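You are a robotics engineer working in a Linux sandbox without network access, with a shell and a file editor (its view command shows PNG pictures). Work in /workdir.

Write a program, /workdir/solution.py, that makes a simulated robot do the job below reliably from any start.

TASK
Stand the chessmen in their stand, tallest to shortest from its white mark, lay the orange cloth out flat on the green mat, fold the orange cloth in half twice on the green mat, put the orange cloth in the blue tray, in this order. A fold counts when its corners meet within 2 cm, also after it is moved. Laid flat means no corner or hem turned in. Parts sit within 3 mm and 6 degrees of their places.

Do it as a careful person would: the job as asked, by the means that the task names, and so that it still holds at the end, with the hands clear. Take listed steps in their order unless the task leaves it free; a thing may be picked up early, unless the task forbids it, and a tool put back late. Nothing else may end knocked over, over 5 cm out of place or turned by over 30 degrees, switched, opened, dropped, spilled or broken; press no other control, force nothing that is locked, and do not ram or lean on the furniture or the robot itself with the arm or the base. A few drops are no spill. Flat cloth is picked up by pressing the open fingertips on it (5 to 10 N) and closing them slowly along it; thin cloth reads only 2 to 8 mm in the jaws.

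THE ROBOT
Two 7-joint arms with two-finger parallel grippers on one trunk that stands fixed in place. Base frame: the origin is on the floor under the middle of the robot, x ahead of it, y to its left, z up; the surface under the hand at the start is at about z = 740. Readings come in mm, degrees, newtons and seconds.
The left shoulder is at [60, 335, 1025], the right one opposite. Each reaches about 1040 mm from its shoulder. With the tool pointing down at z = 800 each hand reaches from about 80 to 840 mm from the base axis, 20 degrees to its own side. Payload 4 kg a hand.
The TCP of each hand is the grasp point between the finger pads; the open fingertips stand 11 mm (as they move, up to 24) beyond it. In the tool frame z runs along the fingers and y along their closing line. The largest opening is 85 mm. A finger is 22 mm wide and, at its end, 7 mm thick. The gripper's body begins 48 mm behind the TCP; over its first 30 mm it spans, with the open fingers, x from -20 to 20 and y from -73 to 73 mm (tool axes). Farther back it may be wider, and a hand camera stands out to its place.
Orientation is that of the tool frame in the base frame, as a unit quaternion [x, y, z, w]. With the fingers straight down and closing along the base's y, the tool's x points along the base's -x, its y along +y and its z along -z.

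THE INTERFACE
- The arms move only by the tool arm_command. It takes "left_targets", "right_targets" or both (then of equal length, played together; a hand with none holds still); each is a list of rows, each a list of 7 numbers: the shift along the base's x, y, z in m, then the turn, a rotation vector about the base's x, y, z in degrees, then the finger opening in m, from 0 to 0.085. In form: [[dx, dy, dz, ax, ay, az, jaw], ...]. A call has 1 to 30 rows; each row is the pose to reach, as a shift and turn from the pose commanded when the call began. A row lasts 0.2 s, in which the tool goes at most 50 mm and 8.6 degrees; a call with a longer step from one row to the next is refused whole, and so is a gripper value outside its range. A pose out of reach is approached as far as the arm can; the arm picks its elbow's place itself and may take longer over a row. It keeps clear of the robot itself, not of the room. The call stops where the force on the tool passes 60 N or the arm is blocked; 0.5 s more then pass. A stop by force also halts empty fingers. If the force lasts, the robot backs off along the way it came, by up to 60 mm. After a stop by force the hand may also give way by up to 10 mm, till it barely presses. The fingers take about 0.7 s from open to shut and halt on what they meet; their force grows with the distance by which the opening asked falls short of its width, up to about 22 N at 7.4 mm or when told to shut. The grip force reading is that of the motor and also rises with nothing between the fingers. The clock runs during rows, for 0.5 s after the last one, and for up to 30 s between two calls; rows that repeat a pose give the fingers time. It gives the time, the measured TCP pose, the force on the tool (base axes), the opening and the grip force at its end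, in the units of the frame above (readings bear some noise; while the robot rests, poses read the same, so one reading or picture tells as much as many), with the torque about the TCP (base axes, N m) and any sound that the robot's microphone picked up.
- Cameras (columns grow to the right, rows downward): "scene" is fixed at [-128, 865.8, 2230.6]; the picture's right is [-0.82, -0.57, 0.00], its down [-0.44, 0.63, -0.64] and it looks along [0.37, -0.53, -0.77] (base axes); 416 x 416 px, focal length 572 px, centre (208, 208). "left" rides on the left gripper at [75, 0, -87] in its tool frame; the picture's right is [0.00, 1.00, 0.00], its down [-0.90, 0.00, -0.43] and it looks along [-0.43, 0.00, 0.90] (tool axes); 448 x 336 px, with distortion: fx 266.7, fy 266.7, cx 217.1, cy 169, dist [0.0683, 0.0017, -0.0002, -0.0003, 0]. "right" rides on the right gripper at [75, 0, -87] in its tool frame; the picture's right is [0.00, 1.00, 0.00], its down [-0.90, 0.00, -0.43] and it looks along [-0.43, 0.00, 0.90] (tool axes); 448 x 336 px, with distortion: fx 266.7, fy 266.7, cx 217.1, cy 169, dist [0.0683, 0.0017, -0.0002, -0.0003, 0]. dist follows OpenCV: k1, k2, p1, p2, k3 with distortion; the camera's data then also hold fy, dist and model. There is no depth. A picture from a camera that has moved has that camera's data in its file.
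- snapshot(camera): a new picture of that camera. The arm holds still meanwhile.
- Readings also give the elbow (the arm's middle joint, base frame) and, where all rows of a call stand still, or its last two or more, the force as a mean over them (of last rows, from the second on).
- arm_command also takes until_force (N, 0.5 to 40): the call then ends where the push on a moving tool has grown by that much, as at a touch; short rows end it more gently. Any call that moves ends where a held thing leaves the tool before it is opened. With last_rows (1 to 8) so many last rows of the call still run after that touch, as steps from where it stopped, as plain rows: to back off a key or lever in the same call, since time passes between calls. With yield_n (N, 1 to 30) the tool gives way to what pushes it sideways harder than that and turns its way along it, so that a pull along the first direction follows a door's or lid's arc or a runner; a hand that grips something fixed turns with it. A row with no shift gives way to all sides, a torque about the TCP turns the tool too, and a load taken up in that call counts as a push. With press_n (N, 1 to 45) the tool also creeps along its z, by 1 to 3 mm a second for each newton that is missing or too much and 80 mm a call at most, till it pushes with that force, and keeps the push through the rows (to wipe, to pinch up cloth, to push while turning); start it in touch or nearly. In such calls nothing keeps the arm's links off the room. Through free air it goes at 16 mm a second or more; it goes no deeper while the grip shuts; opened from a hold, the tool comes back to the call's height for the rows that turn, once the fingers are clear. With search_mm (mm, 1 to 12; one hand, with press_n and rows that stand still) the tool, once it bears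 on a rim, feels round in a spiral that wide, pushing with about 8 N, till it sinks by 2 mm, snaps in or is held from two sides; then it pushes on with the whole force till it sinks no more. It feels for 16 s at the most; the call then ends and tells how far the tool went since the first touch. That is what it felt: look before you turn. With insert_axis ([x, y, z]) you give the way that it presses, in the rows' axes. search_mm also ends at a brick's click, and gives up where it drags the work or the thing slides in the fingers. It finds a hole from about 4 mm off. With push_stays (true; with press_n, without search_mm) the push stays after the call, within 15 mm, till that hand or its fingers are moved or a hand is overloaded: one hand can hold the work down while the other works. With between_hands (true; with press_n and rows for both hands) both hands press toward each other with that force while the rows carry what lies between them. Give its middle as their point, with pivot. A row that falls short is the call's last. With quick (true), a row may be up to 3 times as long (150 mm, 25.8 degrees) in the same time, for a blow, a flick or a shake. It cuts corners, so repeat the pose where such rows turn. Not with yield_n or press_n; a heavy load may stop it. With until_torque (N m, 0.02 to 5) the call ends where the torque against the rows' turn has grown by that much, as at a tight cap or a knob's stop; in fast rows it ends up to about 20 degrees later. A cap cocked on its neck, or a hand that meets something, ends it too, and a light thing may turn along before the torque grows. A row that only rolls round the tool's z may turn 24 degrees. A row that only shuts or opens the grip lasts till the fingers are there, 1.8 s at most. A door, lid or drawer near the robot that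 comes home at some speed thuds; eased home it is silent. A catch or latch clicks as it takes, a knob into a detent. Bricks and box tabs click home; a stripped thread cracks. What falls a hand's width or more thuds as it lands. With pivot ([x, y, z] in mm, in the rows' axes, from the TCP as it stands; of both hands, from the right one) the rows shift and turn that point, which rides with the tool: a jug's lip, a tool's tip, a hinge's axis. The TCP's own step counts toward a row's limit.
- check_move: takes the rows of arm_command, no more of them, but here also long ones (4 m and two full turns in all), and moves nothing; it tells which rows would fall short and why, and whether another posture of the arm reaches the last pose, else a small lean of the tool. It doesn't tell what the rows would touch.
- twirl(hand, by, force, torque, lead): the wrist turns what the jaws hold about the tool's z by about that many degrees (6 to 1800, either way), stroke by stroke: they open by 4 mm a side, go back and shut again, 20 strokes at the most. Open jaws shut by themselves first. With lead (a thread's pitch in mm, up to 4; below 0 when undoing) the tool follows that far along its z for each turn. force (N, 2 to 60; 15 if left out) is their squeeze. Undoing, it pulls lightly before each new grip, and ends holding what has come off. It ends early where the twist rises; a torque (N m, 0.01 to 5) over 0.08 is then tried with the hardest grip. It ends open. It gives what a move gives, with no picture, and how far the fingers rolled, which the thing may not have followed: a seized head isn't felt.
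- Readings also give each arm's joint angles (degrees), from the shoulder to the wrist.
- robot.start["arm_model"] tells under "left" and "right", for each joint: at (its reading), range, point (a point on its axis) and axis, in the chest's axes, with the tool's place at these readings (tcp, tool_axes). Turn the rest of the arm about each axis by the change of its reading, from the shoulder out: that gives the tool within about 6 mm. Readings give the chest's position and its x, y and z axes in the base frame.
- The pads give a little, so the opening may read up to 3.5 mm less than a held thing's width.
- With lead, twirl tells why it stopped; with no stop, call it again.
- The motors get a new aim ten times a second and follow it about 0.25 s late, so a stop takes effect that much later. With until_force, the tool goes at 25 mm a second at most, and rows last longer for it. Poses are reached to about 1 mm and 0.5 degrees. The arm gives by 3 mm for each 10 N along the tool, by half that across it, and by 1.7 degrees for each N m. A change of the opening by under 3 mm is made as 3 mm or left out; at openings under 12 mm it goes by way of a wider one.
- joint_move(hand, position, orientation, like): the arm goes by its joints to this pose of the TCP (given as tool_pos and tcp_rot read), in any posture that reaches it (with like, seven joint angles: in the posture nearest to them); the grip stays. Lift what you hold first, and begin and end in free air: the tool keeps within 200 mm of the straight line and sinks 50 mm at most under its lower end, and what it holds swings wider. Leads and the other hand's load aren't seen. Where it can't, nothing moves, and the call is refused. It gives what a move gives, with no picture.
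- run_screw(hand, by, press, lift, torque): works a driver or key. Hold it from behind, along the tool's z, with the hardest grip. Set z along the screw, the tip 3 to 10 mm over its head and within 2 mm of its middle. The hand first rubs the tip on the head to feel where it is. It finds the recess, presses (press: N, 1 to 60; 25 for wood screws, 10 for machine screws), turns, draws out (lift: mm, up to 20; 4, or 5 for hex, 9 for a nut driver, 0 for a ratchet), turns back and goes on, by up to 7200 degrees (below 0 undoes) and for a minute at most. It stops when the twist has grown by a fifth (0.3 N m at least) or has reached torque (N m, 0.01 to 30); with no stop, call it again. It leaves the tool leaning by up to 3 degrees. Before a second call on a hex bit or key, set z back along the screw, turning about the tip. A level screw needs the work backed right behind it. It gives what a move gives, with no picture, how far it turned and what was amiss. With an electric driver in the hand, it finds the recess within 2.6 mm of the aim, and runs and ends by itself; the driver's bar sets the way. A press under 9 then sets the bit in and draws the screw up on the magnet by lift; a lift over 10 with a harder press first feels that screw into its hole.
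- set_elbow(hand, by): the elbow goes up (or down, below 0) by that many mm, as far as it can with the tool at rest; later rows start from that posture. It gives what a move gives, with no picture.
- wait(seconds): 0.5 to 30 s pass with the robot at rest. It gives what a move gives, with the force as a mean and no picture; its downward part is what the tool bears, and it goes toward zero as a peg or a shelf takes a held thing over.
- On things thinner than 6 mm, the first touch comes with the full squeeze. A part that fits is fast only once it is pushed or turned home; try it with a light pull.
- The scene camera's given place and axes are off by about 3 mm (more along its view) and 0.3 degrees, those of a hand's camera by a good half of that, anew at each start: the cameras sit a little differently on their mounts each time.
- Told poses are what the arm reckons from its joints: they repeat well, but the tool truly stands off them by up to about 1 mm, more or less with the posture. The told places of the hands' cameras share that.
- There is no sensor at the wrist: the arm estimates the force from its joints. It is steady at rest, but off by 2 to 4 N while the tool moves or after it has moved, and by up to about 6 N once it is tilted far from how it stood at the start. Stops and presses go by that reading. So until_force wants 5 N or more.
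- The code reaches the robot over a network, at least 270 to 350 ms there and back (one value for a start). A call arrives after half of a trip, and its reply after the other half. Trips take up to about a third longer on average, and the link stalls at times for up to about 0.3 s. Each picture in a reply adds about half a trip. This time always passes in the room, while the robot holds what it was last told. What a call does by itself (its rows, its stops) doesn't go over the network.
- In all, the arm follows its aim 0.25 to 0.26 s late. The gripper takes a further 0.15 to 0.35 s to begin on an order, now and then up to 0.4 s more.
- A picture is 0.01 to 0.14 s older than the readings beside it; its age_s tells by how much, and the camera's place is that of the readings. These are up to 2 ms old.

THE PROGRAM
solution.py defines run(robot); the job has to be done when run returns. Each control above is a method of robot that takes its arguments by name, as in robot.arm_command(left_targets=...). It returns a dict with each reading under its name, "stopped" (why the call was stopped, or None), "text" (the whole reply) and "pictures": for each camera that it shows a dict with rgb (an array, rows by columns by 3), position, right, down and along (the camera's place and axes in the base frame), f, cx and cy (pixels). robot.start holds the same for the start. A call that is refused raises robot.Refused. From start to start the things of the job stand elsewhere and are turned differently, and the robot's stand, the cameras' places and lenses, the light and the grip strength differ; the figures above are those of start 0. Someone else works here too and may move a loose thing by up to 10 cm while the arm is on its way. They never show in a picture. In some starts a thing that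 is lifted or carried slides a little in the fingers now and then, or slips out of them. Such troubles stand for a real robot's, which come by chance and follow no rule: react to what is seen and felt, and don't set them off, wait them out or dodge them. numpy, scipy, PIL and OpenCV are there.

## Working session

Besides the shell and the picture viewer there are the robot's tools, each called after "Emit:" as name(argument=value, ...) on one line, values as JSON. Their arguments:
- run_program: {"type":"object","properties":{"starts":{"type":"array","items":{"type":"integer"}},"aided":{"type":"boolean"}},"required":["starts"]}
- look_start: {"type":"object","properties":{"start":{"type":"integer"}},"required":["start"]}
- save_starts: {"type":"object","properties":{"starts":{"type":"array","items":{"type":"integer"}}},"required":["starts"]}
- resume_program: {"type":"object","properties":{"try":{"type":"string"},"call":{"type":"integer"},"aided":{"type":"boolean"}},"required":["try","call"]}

Start 0 reads:
clock: 0.0
left_tool_pos: [433.6, 153.1, 1074.2]
left_tcp_rot: [0.0, 1.0, 0.0, 0.0]
left_wrist_force: [0.0, 0.0, 0.0]
left_wrist_torque: [0.0, 0.0, 0.0]
left_width: 85.2
left_finger_force: 0.1
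left_joint angles: [-0.9, 17.6, -36.0, 83.9, 10.3, 81.9, 144.8]
left_elbow: [183.8, 339.2, 1426.9]
right_tool_pos: [494.9, -224.7, 1031.8]
right_tcp_rot: [0.0, 1.0, 0.0, 0.0]
right_wrist_force: [0.0, 0.0, 0.0]
right_wrist_torque: [0.0, 0.0, 0.0]
right_width: 85.2
right_finger_force: 0.1
right_joint angles: [-20.1, 28.8, -53.9, 83.4, 23.3, 79.5, 145.4]
right_elbow: [244.2, -406.0, 1395.9]
chest position: [-0.1, 0.1, 1024.8]
chest axes: [[1.0, 0.0, 0.0], [0.0, 1.0, 0.0], [0.0, 0.0, 1.0]]
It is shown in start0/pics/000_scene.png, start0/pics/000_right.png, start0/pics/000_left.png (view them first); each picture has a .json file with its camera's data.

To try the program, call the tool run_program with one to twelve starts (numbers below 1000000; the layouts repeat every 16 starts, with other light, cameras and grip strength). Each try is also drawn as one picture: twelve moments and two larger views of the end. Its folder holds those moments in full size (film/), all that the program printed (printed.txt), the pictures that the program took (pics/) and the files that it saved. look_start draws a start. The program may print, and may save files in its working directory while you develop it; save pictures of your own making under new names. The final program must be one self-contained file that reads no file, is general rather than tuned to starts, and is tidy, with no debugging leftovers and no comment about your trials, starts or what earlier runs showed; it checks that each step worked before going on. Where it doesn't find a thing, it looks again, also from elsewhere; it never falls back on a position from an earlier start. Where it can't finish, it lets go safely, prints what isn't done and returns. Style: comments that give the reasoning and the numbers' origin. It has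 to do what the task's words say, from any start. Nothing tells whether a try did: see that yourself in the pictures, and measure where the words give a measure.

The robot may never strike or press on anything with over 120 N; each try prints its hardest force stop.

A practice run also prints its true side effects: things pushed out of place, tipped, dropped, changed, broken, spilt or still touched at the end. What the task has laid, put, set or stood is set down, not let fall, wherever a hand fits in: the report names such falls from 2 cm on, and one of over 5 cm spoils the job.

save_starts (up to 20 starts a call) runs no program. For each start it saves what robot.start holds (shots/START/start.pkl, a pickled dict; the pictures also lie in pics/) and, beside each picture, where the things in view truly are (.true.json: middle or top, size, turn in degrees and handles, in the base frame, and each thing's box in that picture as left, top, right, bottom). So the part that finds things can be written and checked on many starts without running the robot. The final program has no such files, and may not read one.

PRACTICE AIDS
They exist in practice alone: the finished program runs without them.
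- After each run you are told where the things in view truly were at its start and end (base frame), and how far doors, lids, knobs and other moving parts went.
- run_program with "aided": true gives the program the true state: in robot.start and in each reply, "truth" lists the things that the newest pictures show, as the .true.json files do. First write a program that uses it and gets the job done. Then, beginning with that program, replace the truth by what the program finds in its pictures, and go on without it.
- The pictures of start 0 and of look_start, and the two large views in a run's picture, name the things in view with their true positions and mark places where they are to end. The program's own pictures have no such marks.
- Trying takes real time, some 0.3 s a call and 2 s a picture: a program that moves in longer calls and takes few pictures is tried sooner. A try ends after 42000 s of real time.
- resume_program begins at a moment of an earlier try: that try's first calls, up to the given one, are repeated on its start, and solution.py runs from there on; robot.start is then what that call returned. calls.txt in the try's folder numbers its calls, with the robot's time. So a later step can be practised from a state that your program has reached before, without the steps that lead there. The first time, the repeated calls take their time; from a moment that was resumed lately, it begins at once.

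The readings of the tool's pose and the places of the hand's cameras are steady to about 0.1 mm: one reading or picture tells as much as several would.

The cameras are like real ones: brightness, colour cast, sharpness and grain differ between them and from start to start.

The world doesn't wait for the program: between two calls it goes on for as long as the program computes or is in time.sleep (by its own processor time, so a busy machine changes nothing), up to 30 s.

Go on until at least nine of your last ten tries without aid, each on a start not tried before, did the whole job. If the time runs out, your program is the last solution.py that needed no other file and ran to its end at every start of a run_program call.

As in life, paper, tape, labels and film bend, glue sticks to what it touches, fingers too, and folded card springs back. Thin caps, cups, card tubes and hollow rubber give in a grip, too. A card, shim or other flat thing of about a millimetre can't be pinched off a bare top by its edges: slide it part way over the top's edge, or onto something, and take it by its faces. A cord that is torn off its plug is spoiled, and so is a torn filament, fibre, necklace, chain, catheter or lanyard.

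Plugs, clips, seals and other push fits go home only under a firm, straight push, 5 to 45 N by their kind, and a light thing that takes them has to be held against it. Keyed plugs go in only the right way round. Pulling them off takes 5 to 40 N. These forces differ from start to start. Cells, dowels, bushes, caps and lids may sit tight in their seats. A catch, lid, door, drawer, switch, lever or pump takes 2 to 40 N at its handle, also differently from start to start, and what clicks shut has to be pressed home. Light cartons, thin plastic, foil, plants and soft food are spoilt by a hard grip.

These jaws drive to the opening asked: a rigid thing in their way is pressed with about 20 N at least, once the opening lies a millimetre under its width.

```bash
cd /workdir && ls -laR . | head -50 && nproc && free -g && python3 -c "import numpy, scipy, cv2, PIL; print(numpy.__version__, scipy.__version__, cv2.__version__, PIL.__version__)"; python3 --version
```

```text
.:
total 16
drwxr-xr-x  4 agent agent 4096 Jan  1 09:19 .
drwxr-xr-x 22 root  root  4096 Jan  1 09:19 ..
drwxr-xr-x  2 agent agent 4096 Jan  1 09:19 pics
drwxr-xr-x  3 agent agent 4096 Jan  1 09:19 start0

./pics:
total 8
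drwxr-xr-x 2 agent agent 4096 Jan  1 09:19 .
drwxr-xr-x 4 agent agent 4096 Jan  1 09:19 ..

./start0:
total 12
drwxr-xr-x 3 agent agent 4096 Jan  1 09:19 .
drwxr-xr-x 4 agent agent 4096 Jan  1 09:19 ..
drwxr-xr-x 2 agent agent 4096 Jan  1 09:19 pics

./start0/pics:
total 736
drwxr-xr-x 2 agent agent   4096 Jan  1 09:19 .
drwxr-xr-x 3 agent agent   4096 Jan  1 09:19 ..
-rw-r--r-- 1 agent agent    273 Jan  1  1970 000_left.json
-rw-r--r-- 1 agent agent 228277 Jan  1  1970 000_left.png
-rw-r--r-- 1 agent agent    273 Jan  1  1970 000_right.json
-rw-r--r-- 1 agent agent 194446 Jan  1  1970 000_right.png
-rw-r--r-- 1 agent agent    198 Jan  1  1970 000_scene.json
-rw-r--r-- 1 agent agent 306819 Jan  1  1970 000_scene.png
2
               total        used        free      shared  buff/cache   available
Mem:               3           0           3           0           0           3
Swap:              0           0           0
2.3.5 1.16.1 4.12.0 12.3.0
Python 3.13.15
```

View /workdir/start0/pics/000_scene.png

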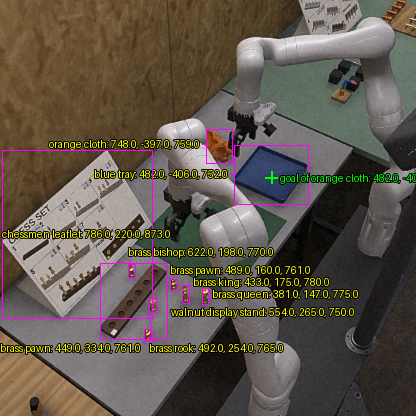

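View /workdir/start0/pics/000_right.png

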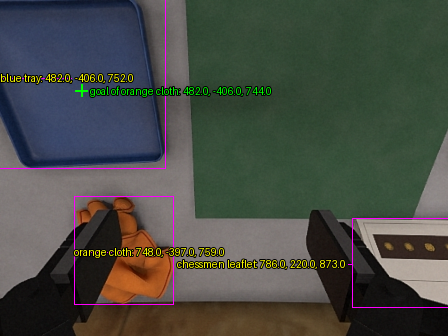

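View /workdir/start0/pics/000_left.png

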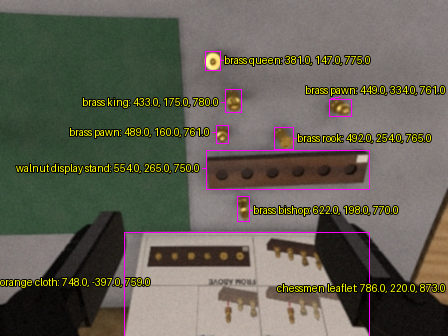

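Emit:
save_starts(starts=[0,1,2,3,4,5,6,7,8,9,10,11,12,13,14,15])

```text
shots/0: start.pkl, pics/000_scene.true.json, pics/000_right.true.json, pics/000_left.true.json
shots/1: start.pkl, pics/000_scene.true.json, pics/000_right.true.json, pics/000_left.true.json
shots/2: start.pkl, pics/000_scene.true.json, pics/000_right.true.json, pics/000_left.true.json
shots/3: start.pkl, pics/000_scene.true.json, pics/000_right.true.json, pics/000_left.true.json
shots/4: start.pkl, pics/000_scene.true.json, pics/000_right.true.json, pics/000_left.true.json
shots/5: start.pkl, pics/000_scene.true.json, pics/000_right.true.json, pics/000_left.true.json
shots/6: start.pkl, pics/000_scene.true.json, pics/000_right.true.json, pics/000_left.true.json
shots/7: start.pkl, pics/000_scene.true.json, pics/000_right.true.json, pics/000_left.true.json
shots/8: start.pkl, pics/000_scene.true.json, pics/000_right.true.json, pics/000_left.true.json
shots/9: start.pkl, pics/000_scene.true.json, pics/000_right.true.json, pics/000_left.true.json
shots/10: start.pkl, pics/000_scene.true.json, pics/000_right.true.json, pics/000_left.true.json
shots/11: start.pkl, pics/000_scene.true.json, pics/000_right.true.json, pics/000_left.true.json
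shots/12: start.pkl, pics/000_scene.true.json, pics/000_right.true.json, pics/000_left.true.json
shots/13: start.pkl, pics/000_scene.true.json, pics/000_right.true.json, pics/000_left.true.json
shots/14: start.pkl, pics/000_scene.true.json, pics/000_right.true.json, pics/000_left.true.json
shots/15: start.pkl, pics/000_scene.true.json, pics/000_right.true.json, pics/000_left.true.json
```

```bash
cd /workdir && cat start0/pics/*.json; echo; ls -R . | head -60
```

```text
{"position": [358.3, 152.7, 1161.1], "right": [0.0009, 1.0, -0.0007], "down": [0.9029, -0.0006, 0.4299], "along": [0.4299, -0.001, -0.9029], "f": 266.7, "cx": 217.1, "cy": 169.0, "fy": 266.7, "dist": [0.0683, 0.0017, -0.0002, -0.0003, 0], "model": "radial", "age_s": 0.089}{"position": [420.1, -224.2, 1118.4], "right": [0.0004, 1.0, 0.0004], "down": [0.9028, -0.0006, 0.4301], "along": [0.4301, 0.0002, -0.9028], "f": 266.7, "cx": 217.1, "cy": 169.0, "fy": 266.7, "dist": [0.0683, 0.0017, -0.0002, -0.0003, 0], "model": "radial", "age_s": 0.104}{"position": [-128.0, 865.8, 2230.6], "right": [-0.8198, -0.5727, 0.0], "down": [-0.4385, 0.6277, -0.6432], "along": [0.3684, -0.5273, -0.7657], "f": 571.5, "cx": 208.0, "cy": 208.0, "age_s": 0.107}
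.:
pics
shots
start0

./pics:

./shots:
0
1
10
11
12
13
14
15
2
3
4
5
6
7
8
9

./shots/0:
pics
start.pkl

./shots/0/pics:
000_left.json
000_left.png
000_left.true.json
000_right.json
000_right.png
000_right.true.json
000_scene.json
000_scene.png
000_scene.true.json

./shots/1:
pics
start.pkl

./shots/1/pics:
000_left.json
000_left.png
000_left.true.json
000_right.json
000_right.png
000_right.true.json
000_scene.json
000_scene.png
000_scene.true.json

./shots/10:
pics
start.pkl

./shots/10/pics:
```

```bash
cd /workdir && cat shots/0/pics/000_scene.true.json | python3 -m json.tool | tr -d '\n' | sed 's/  */ /g'; echo; python3 -c "
import pickle
s=pickle.load(open('shots/0/start.pkl','rb'))
for k,v in s.items():
    if k=='pictures':
        for c,p in v.items(): print(c,{a:(b if a!='rgb' else b.shape) for a,b in p.items()})
    else: print(k,':',v)
"
```

```text
{ "time_s": 0.0, "things": [ { "name": "walnut display stand", "centre": [ 554.0, 265.0, 750.0 ], "size": [ 260.0, 52.0, 20.0 ], "yaw": -87.0, "tilt": 0, "foot_top_z": [ 740.0, 760.0 ], "box": [ 100, 263, 167, 339 ] }, { "name": "brass king", "centre": [ 433.0, 175.0, 780.0 ], "size": [ 20.0, 20.0, 80.0 ], "yaw": -81.0, "tilt": 0, "foot_top_z": [ 740.0, 820.0 ], "box": [ 182, 285, 189, 303 ] }, { "name": "brass queen", "centre": [ 381.0, 147.0, 775.0 ], "size": [ 20.0, 20.0, 69.0 ], "yaw": 129.0, "tilt": 0, "foot_top_z": [ 740.0, 809.0 ], "box": [ 202, 288, 208, 304 ] }, { "name": "brass bishop", "centre": [ 622.0, 198.0, 770.0 ], "size": [ 20.0, 20.0, 60.0 ], "yaw": -60.0, "tilt": 0, "foot_top_z": [ 740.0, 800.0 ], "box": [ 128, 264, 135, 278 ] }, { "name": "brass rook", "centre": [ 492.0, 254.0, 765.0 ], "size": [ 20.0, 20.0, 50.0 ], "yaw": 3.0, "tilt": 0, "foot_top_z": [ 740.0, 790.0 ], "box": [ 149, 298, 157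, 312 ] }, { "name": "brass pawn", "centre": [ 489.0, 160.0, 761.0 ], "size": [ 20.0, 20.0, 42.0 ], "yaw": -56.0, "tilt": 0, "foot_top_z": [ 740.0, 782.0 ], "box": [ 170, 279, 177, 290 ] }, { "name": "brass pawn", "centre": [ 449.0, 334.0, 761.0 ], "size": [ 20.0, 20.0, 42.0 ], "yaw": 17.0, "tilt": 0, "foot_top_z": [ 740.0, 782.0 ], "box": [ 144, 329, 151, 340 ] }, { "name": "orange cloth", "centre": [ 748.0, -397.0, 759.0 ], "corners": [ [ 652.0, -370.0, 759.0 ], [ 669.0, -449.0, 754.0 ], [ 879.0, -420.0, 741.0 ], [ 846.0, -327.0, 771.0 ] ], "top_z": 802.0, "own_corners": [ [ 668.0, -360.0, 741.0 ], [ 669.0, -449.0, 754.0 ], [ 839.0, -386.0, 751.0 ], [ 753.0, -307.0, 746.0 ] ], "lies_open": 0.31, "box": [ 206, 129, 232, 163 ] }, { "name": "green mat", "top": [ 512.0, -80.0, 744.0 ], "size": [ 356.0, 356.0 ], "yaw": 90.0 }, { "name": "blue tray", "top": [ 482.0, -406.0, 744.0 ], "size": [ 188.0, 188.0 ], "yaw": 93.0 }, { "name": "blue tray", "centre": [ 482.0, -406.0, 752.0 ], "size": [ 200.0, 200.0, 25.0 ], "yaw": -87.0, "tilt": 0, "foot_top_z": [ 740.0, 765.0 ], "box": [ 234, 145, 308, 204 ] }, { "name": "chessmen leaflet", "centre": [ 786.0, 220.0, 873.0 ], "size": [ 420.0, 193.0, 265.0 ], "yaw": -90.0, "tilt": 0, "foot_top_z": [ 740.0, 1005.0 ], "box": [ 2, 150, 152, 318 ] } ]}
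stopped : None
text : clock: 0.0
left_tool_pos: [433.6, 153.1, 1074.2]
left_tcp_rot: [0.0, 1.0, 0.0, 0.0]
left_wrist_force: [0.0, 0.0, 0.0]
left_wrist_torque: [0.0, 0.0, 0.0]
left_width: 85.2
left_finger_force: 0.1
left_joint angles: [-0.9, 17.6, -36.0, 83.9, 10.3, 81.9, 144.8]
left_elbow: [183.8, 339.2, 1426.9]
right_tool_pos: [494.9, -224.7, 1031.8]
right_tcp_rot: [0.0, 1.0, 0.0, 0.0]
right_wrist_force: [0.0, 0.0, 0.0]
right_wrist_torque: [0.0, 0.0, 0.0]
right_width: 85.2
right_finger_force: 0.1
right_joint angles: [-20.1, 28.8, -53.9, 83.4, 23.3, 79.5, 145.4]
right_elbow: [244.2, -406.0, 1395.9]
chest position: [-0.1, 0.1, 1024.8]
chest axes: [[1.0, 0.0, 0.0], [0.0, 1.0, 0.0], [0.0, 0.0, 1.0]]
clock : 0.0
left_tool_pos : [433.6, 153.1, 1074.2]
left_tcp_rot : [0.0, 1.0, 0.0, 0.0]
left_wrist_force : [0.0, 0.0, 0.0]
left_wrist_torque : [0.0, 0.0, 0.0]
left_width : 85.2
left_finger_force : 0.1
left_joint angles : [-0.9, 17.6, -36.0, 83.9, 10.3, 81.9, 144.8]
left_elbow : [183.8, 339.2, 1426.9]
right_tool_pos : [494.9, -224.7, 1031.8]
right_tcp_rot : [0.0, 1.0, 0.0, 0.0]
right_wrist_force : [0.0, 0.0, 0.0]
right_wrist_torque : [0.0, 0.0, 0.0]
right_width : 85.2
right_finger_force : 0.1
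right_joint angles : [-20.1, 28.8, -53.9, 83.4, 23.3, 79.5, 145.4]
right_elbow : [244.2, -406.0, 1395.9]
chest position : [-0.1, 0.1, 1024.8]
chest axes : [[1.0, 0.0, 0.0], [0.0, 1.0, 0.0], [0.0, 0.0, 1.0]]
scene {'position': array([-128. ,  865.8, 2230.6]), 'right': array([-0.8198, -0.5727,  0.    ]), 'down': array([-0.4385,  0.6277, -0.6432]), 'along': array([ 0.3684, -0.5273, -0.7657]), 'f': 571.5, 'cx': 208.0, 'cy': 208.0, 'age_s': 0.107, 'rgb': (416, 416, 3)}
right {'position': array([ 420.1, -224.2, 1118.4]), 'right': array([4.e-04, 1.e+00, 4.e-04]), 'down': array([ 9.028e-01, -6.000e-04,  4.301e-01]), 'along': array([ 4.301e-01,  2.000e-04, -9.028e-01]), 'f': 266.7, 'cx': 217.1, 'cy': 169.0, 'fy': 266.7, 'dist': array([ 0.0683,  0.0017, -0.0002, -0.0003,  0.    ]), 'model': 'radial', 'age_s': 0.104, 'rgb': (336, 448, 3)}
left {'position': array([ 358.3,  152.7, 1161.1]), 'right': array([ 9.e-04,  1.e+00, -7.e-04]), 'down': array([ 9.029e-01, -6.000e-04,  4.299e-01]), 'along': array([ 0.4299, -0.001 , -0.9029]), 'f': 266.7, 'cx': 217.1, 'cy': 169.0, 'fy': 266.7, 'dist': array([ 0.0683,  0.0017, -0.0002, -0.0003,  0.    ]), 'model': 'radial', 'age_s': 0.089, 'rgb': (336, 448, 3)}
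arm_model : {'left': {'at': [-0.9, 17.6, -36.02, 83.86, 10.3, 81.87, 144.75], 'range': [[-175.0, 175.0], [-126.0, 126.0], [-175.0, 175.0], [2.0, 145.0], [-175.0, 175.0], [-117.0, 117.0], [-175.0, 175.0]], 'point': [[60.0, 330.0, -128.4], [59.9, 335.4, 0.0], [123.4, 342.7, 200.5], [183.5, 338.5, 402.2], [348.4, 214.1, 373.9], [433.9, 153.3, 359.0], [433.8, 153.0, 191.5]], 'axis': [[0.0, 0.0, -1.0], [-0.0157, 0.9999, 0.0], [0.3023, 0.0047, 0.9532], [0.5478, 0.8175, -0.1778], [0.8079, -0.5721, -0.1411], [0.5778, 0.8162, -0.0009], [-0.0003, -0.0008, -1.0]], 'slides': [False, False, False, False, False, False, False], 'tcp': [433.7, 152.9, 49.5], 'tool_axes': [[-1.0, 0.0008, 0.0003], [0.0008, 1.0, -0.0008], [-0.0003, -0.0008, -1.0]]}, 'right': {'at': [-20.07, 28.83, -53.87, 83.4, 23.32, 79.52, 145.37], 'range': [[-175.0, 175.0], [-126.0, 126.0], [-175.0, 175.0], [2.0, 145.0], [-175.0, 175.0], [-117.0, 117.0], [-175.0, 175.0]], 'point': [[60.0, -330.0, -128.4], [58.2, -335.0, 0.0], [151.3, -375.9, 184.3], [243.6, -405.6, 371.1], [409.3, -284.1, 335.7], [495.0, -224.8, 316.4], [494.9, -224.6, 149.0]], 'axis': [[0.0, 0.0, 1.0], [0.3432, 0.9393, 0.0], [-0.453, 0.1655, -0.876], [-0.4623, 0.7966, 0.3895], [-0.8093, -0.5585, 0.1818], [-0.568, 0.8231, 0.0002], [0.0, -0.0003, 1.0]], 'slides': [False, False, False, False, False, False, False], 'tcp': [494.9, -224.6, 6.9], 'tool_axes': [[-1.0, 0.0004, 0.0], [0.0004, 1.0, 0.0003], [0.0, 0.0003, -1.0]]}}
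```

```bash
cd /workdir && mkdir -p dev && cat > dev/mont.py <<'E'
import pickle, numpy as np, cv2
for cam in ['scene','left','right']:
    ims=[]
    for i in range(16):
        s=pickle.load(open(f'shots/{i}/start.pkl','rb'))
        im=s['pictures'][cam]['rgb'][...,::-1].copy()
        cv2.putText(im,str(i),(5,20),0,0.7,(0,255,255),2)
        ims.append(im)
    cv2.imwrite(f'dev/m_{cam}.png',np.vstack([np.hstack(ims[r*4:r*4+4]) for r in range(4)]))
E
python3 dev/mont.py
```

```text
(no output)
```

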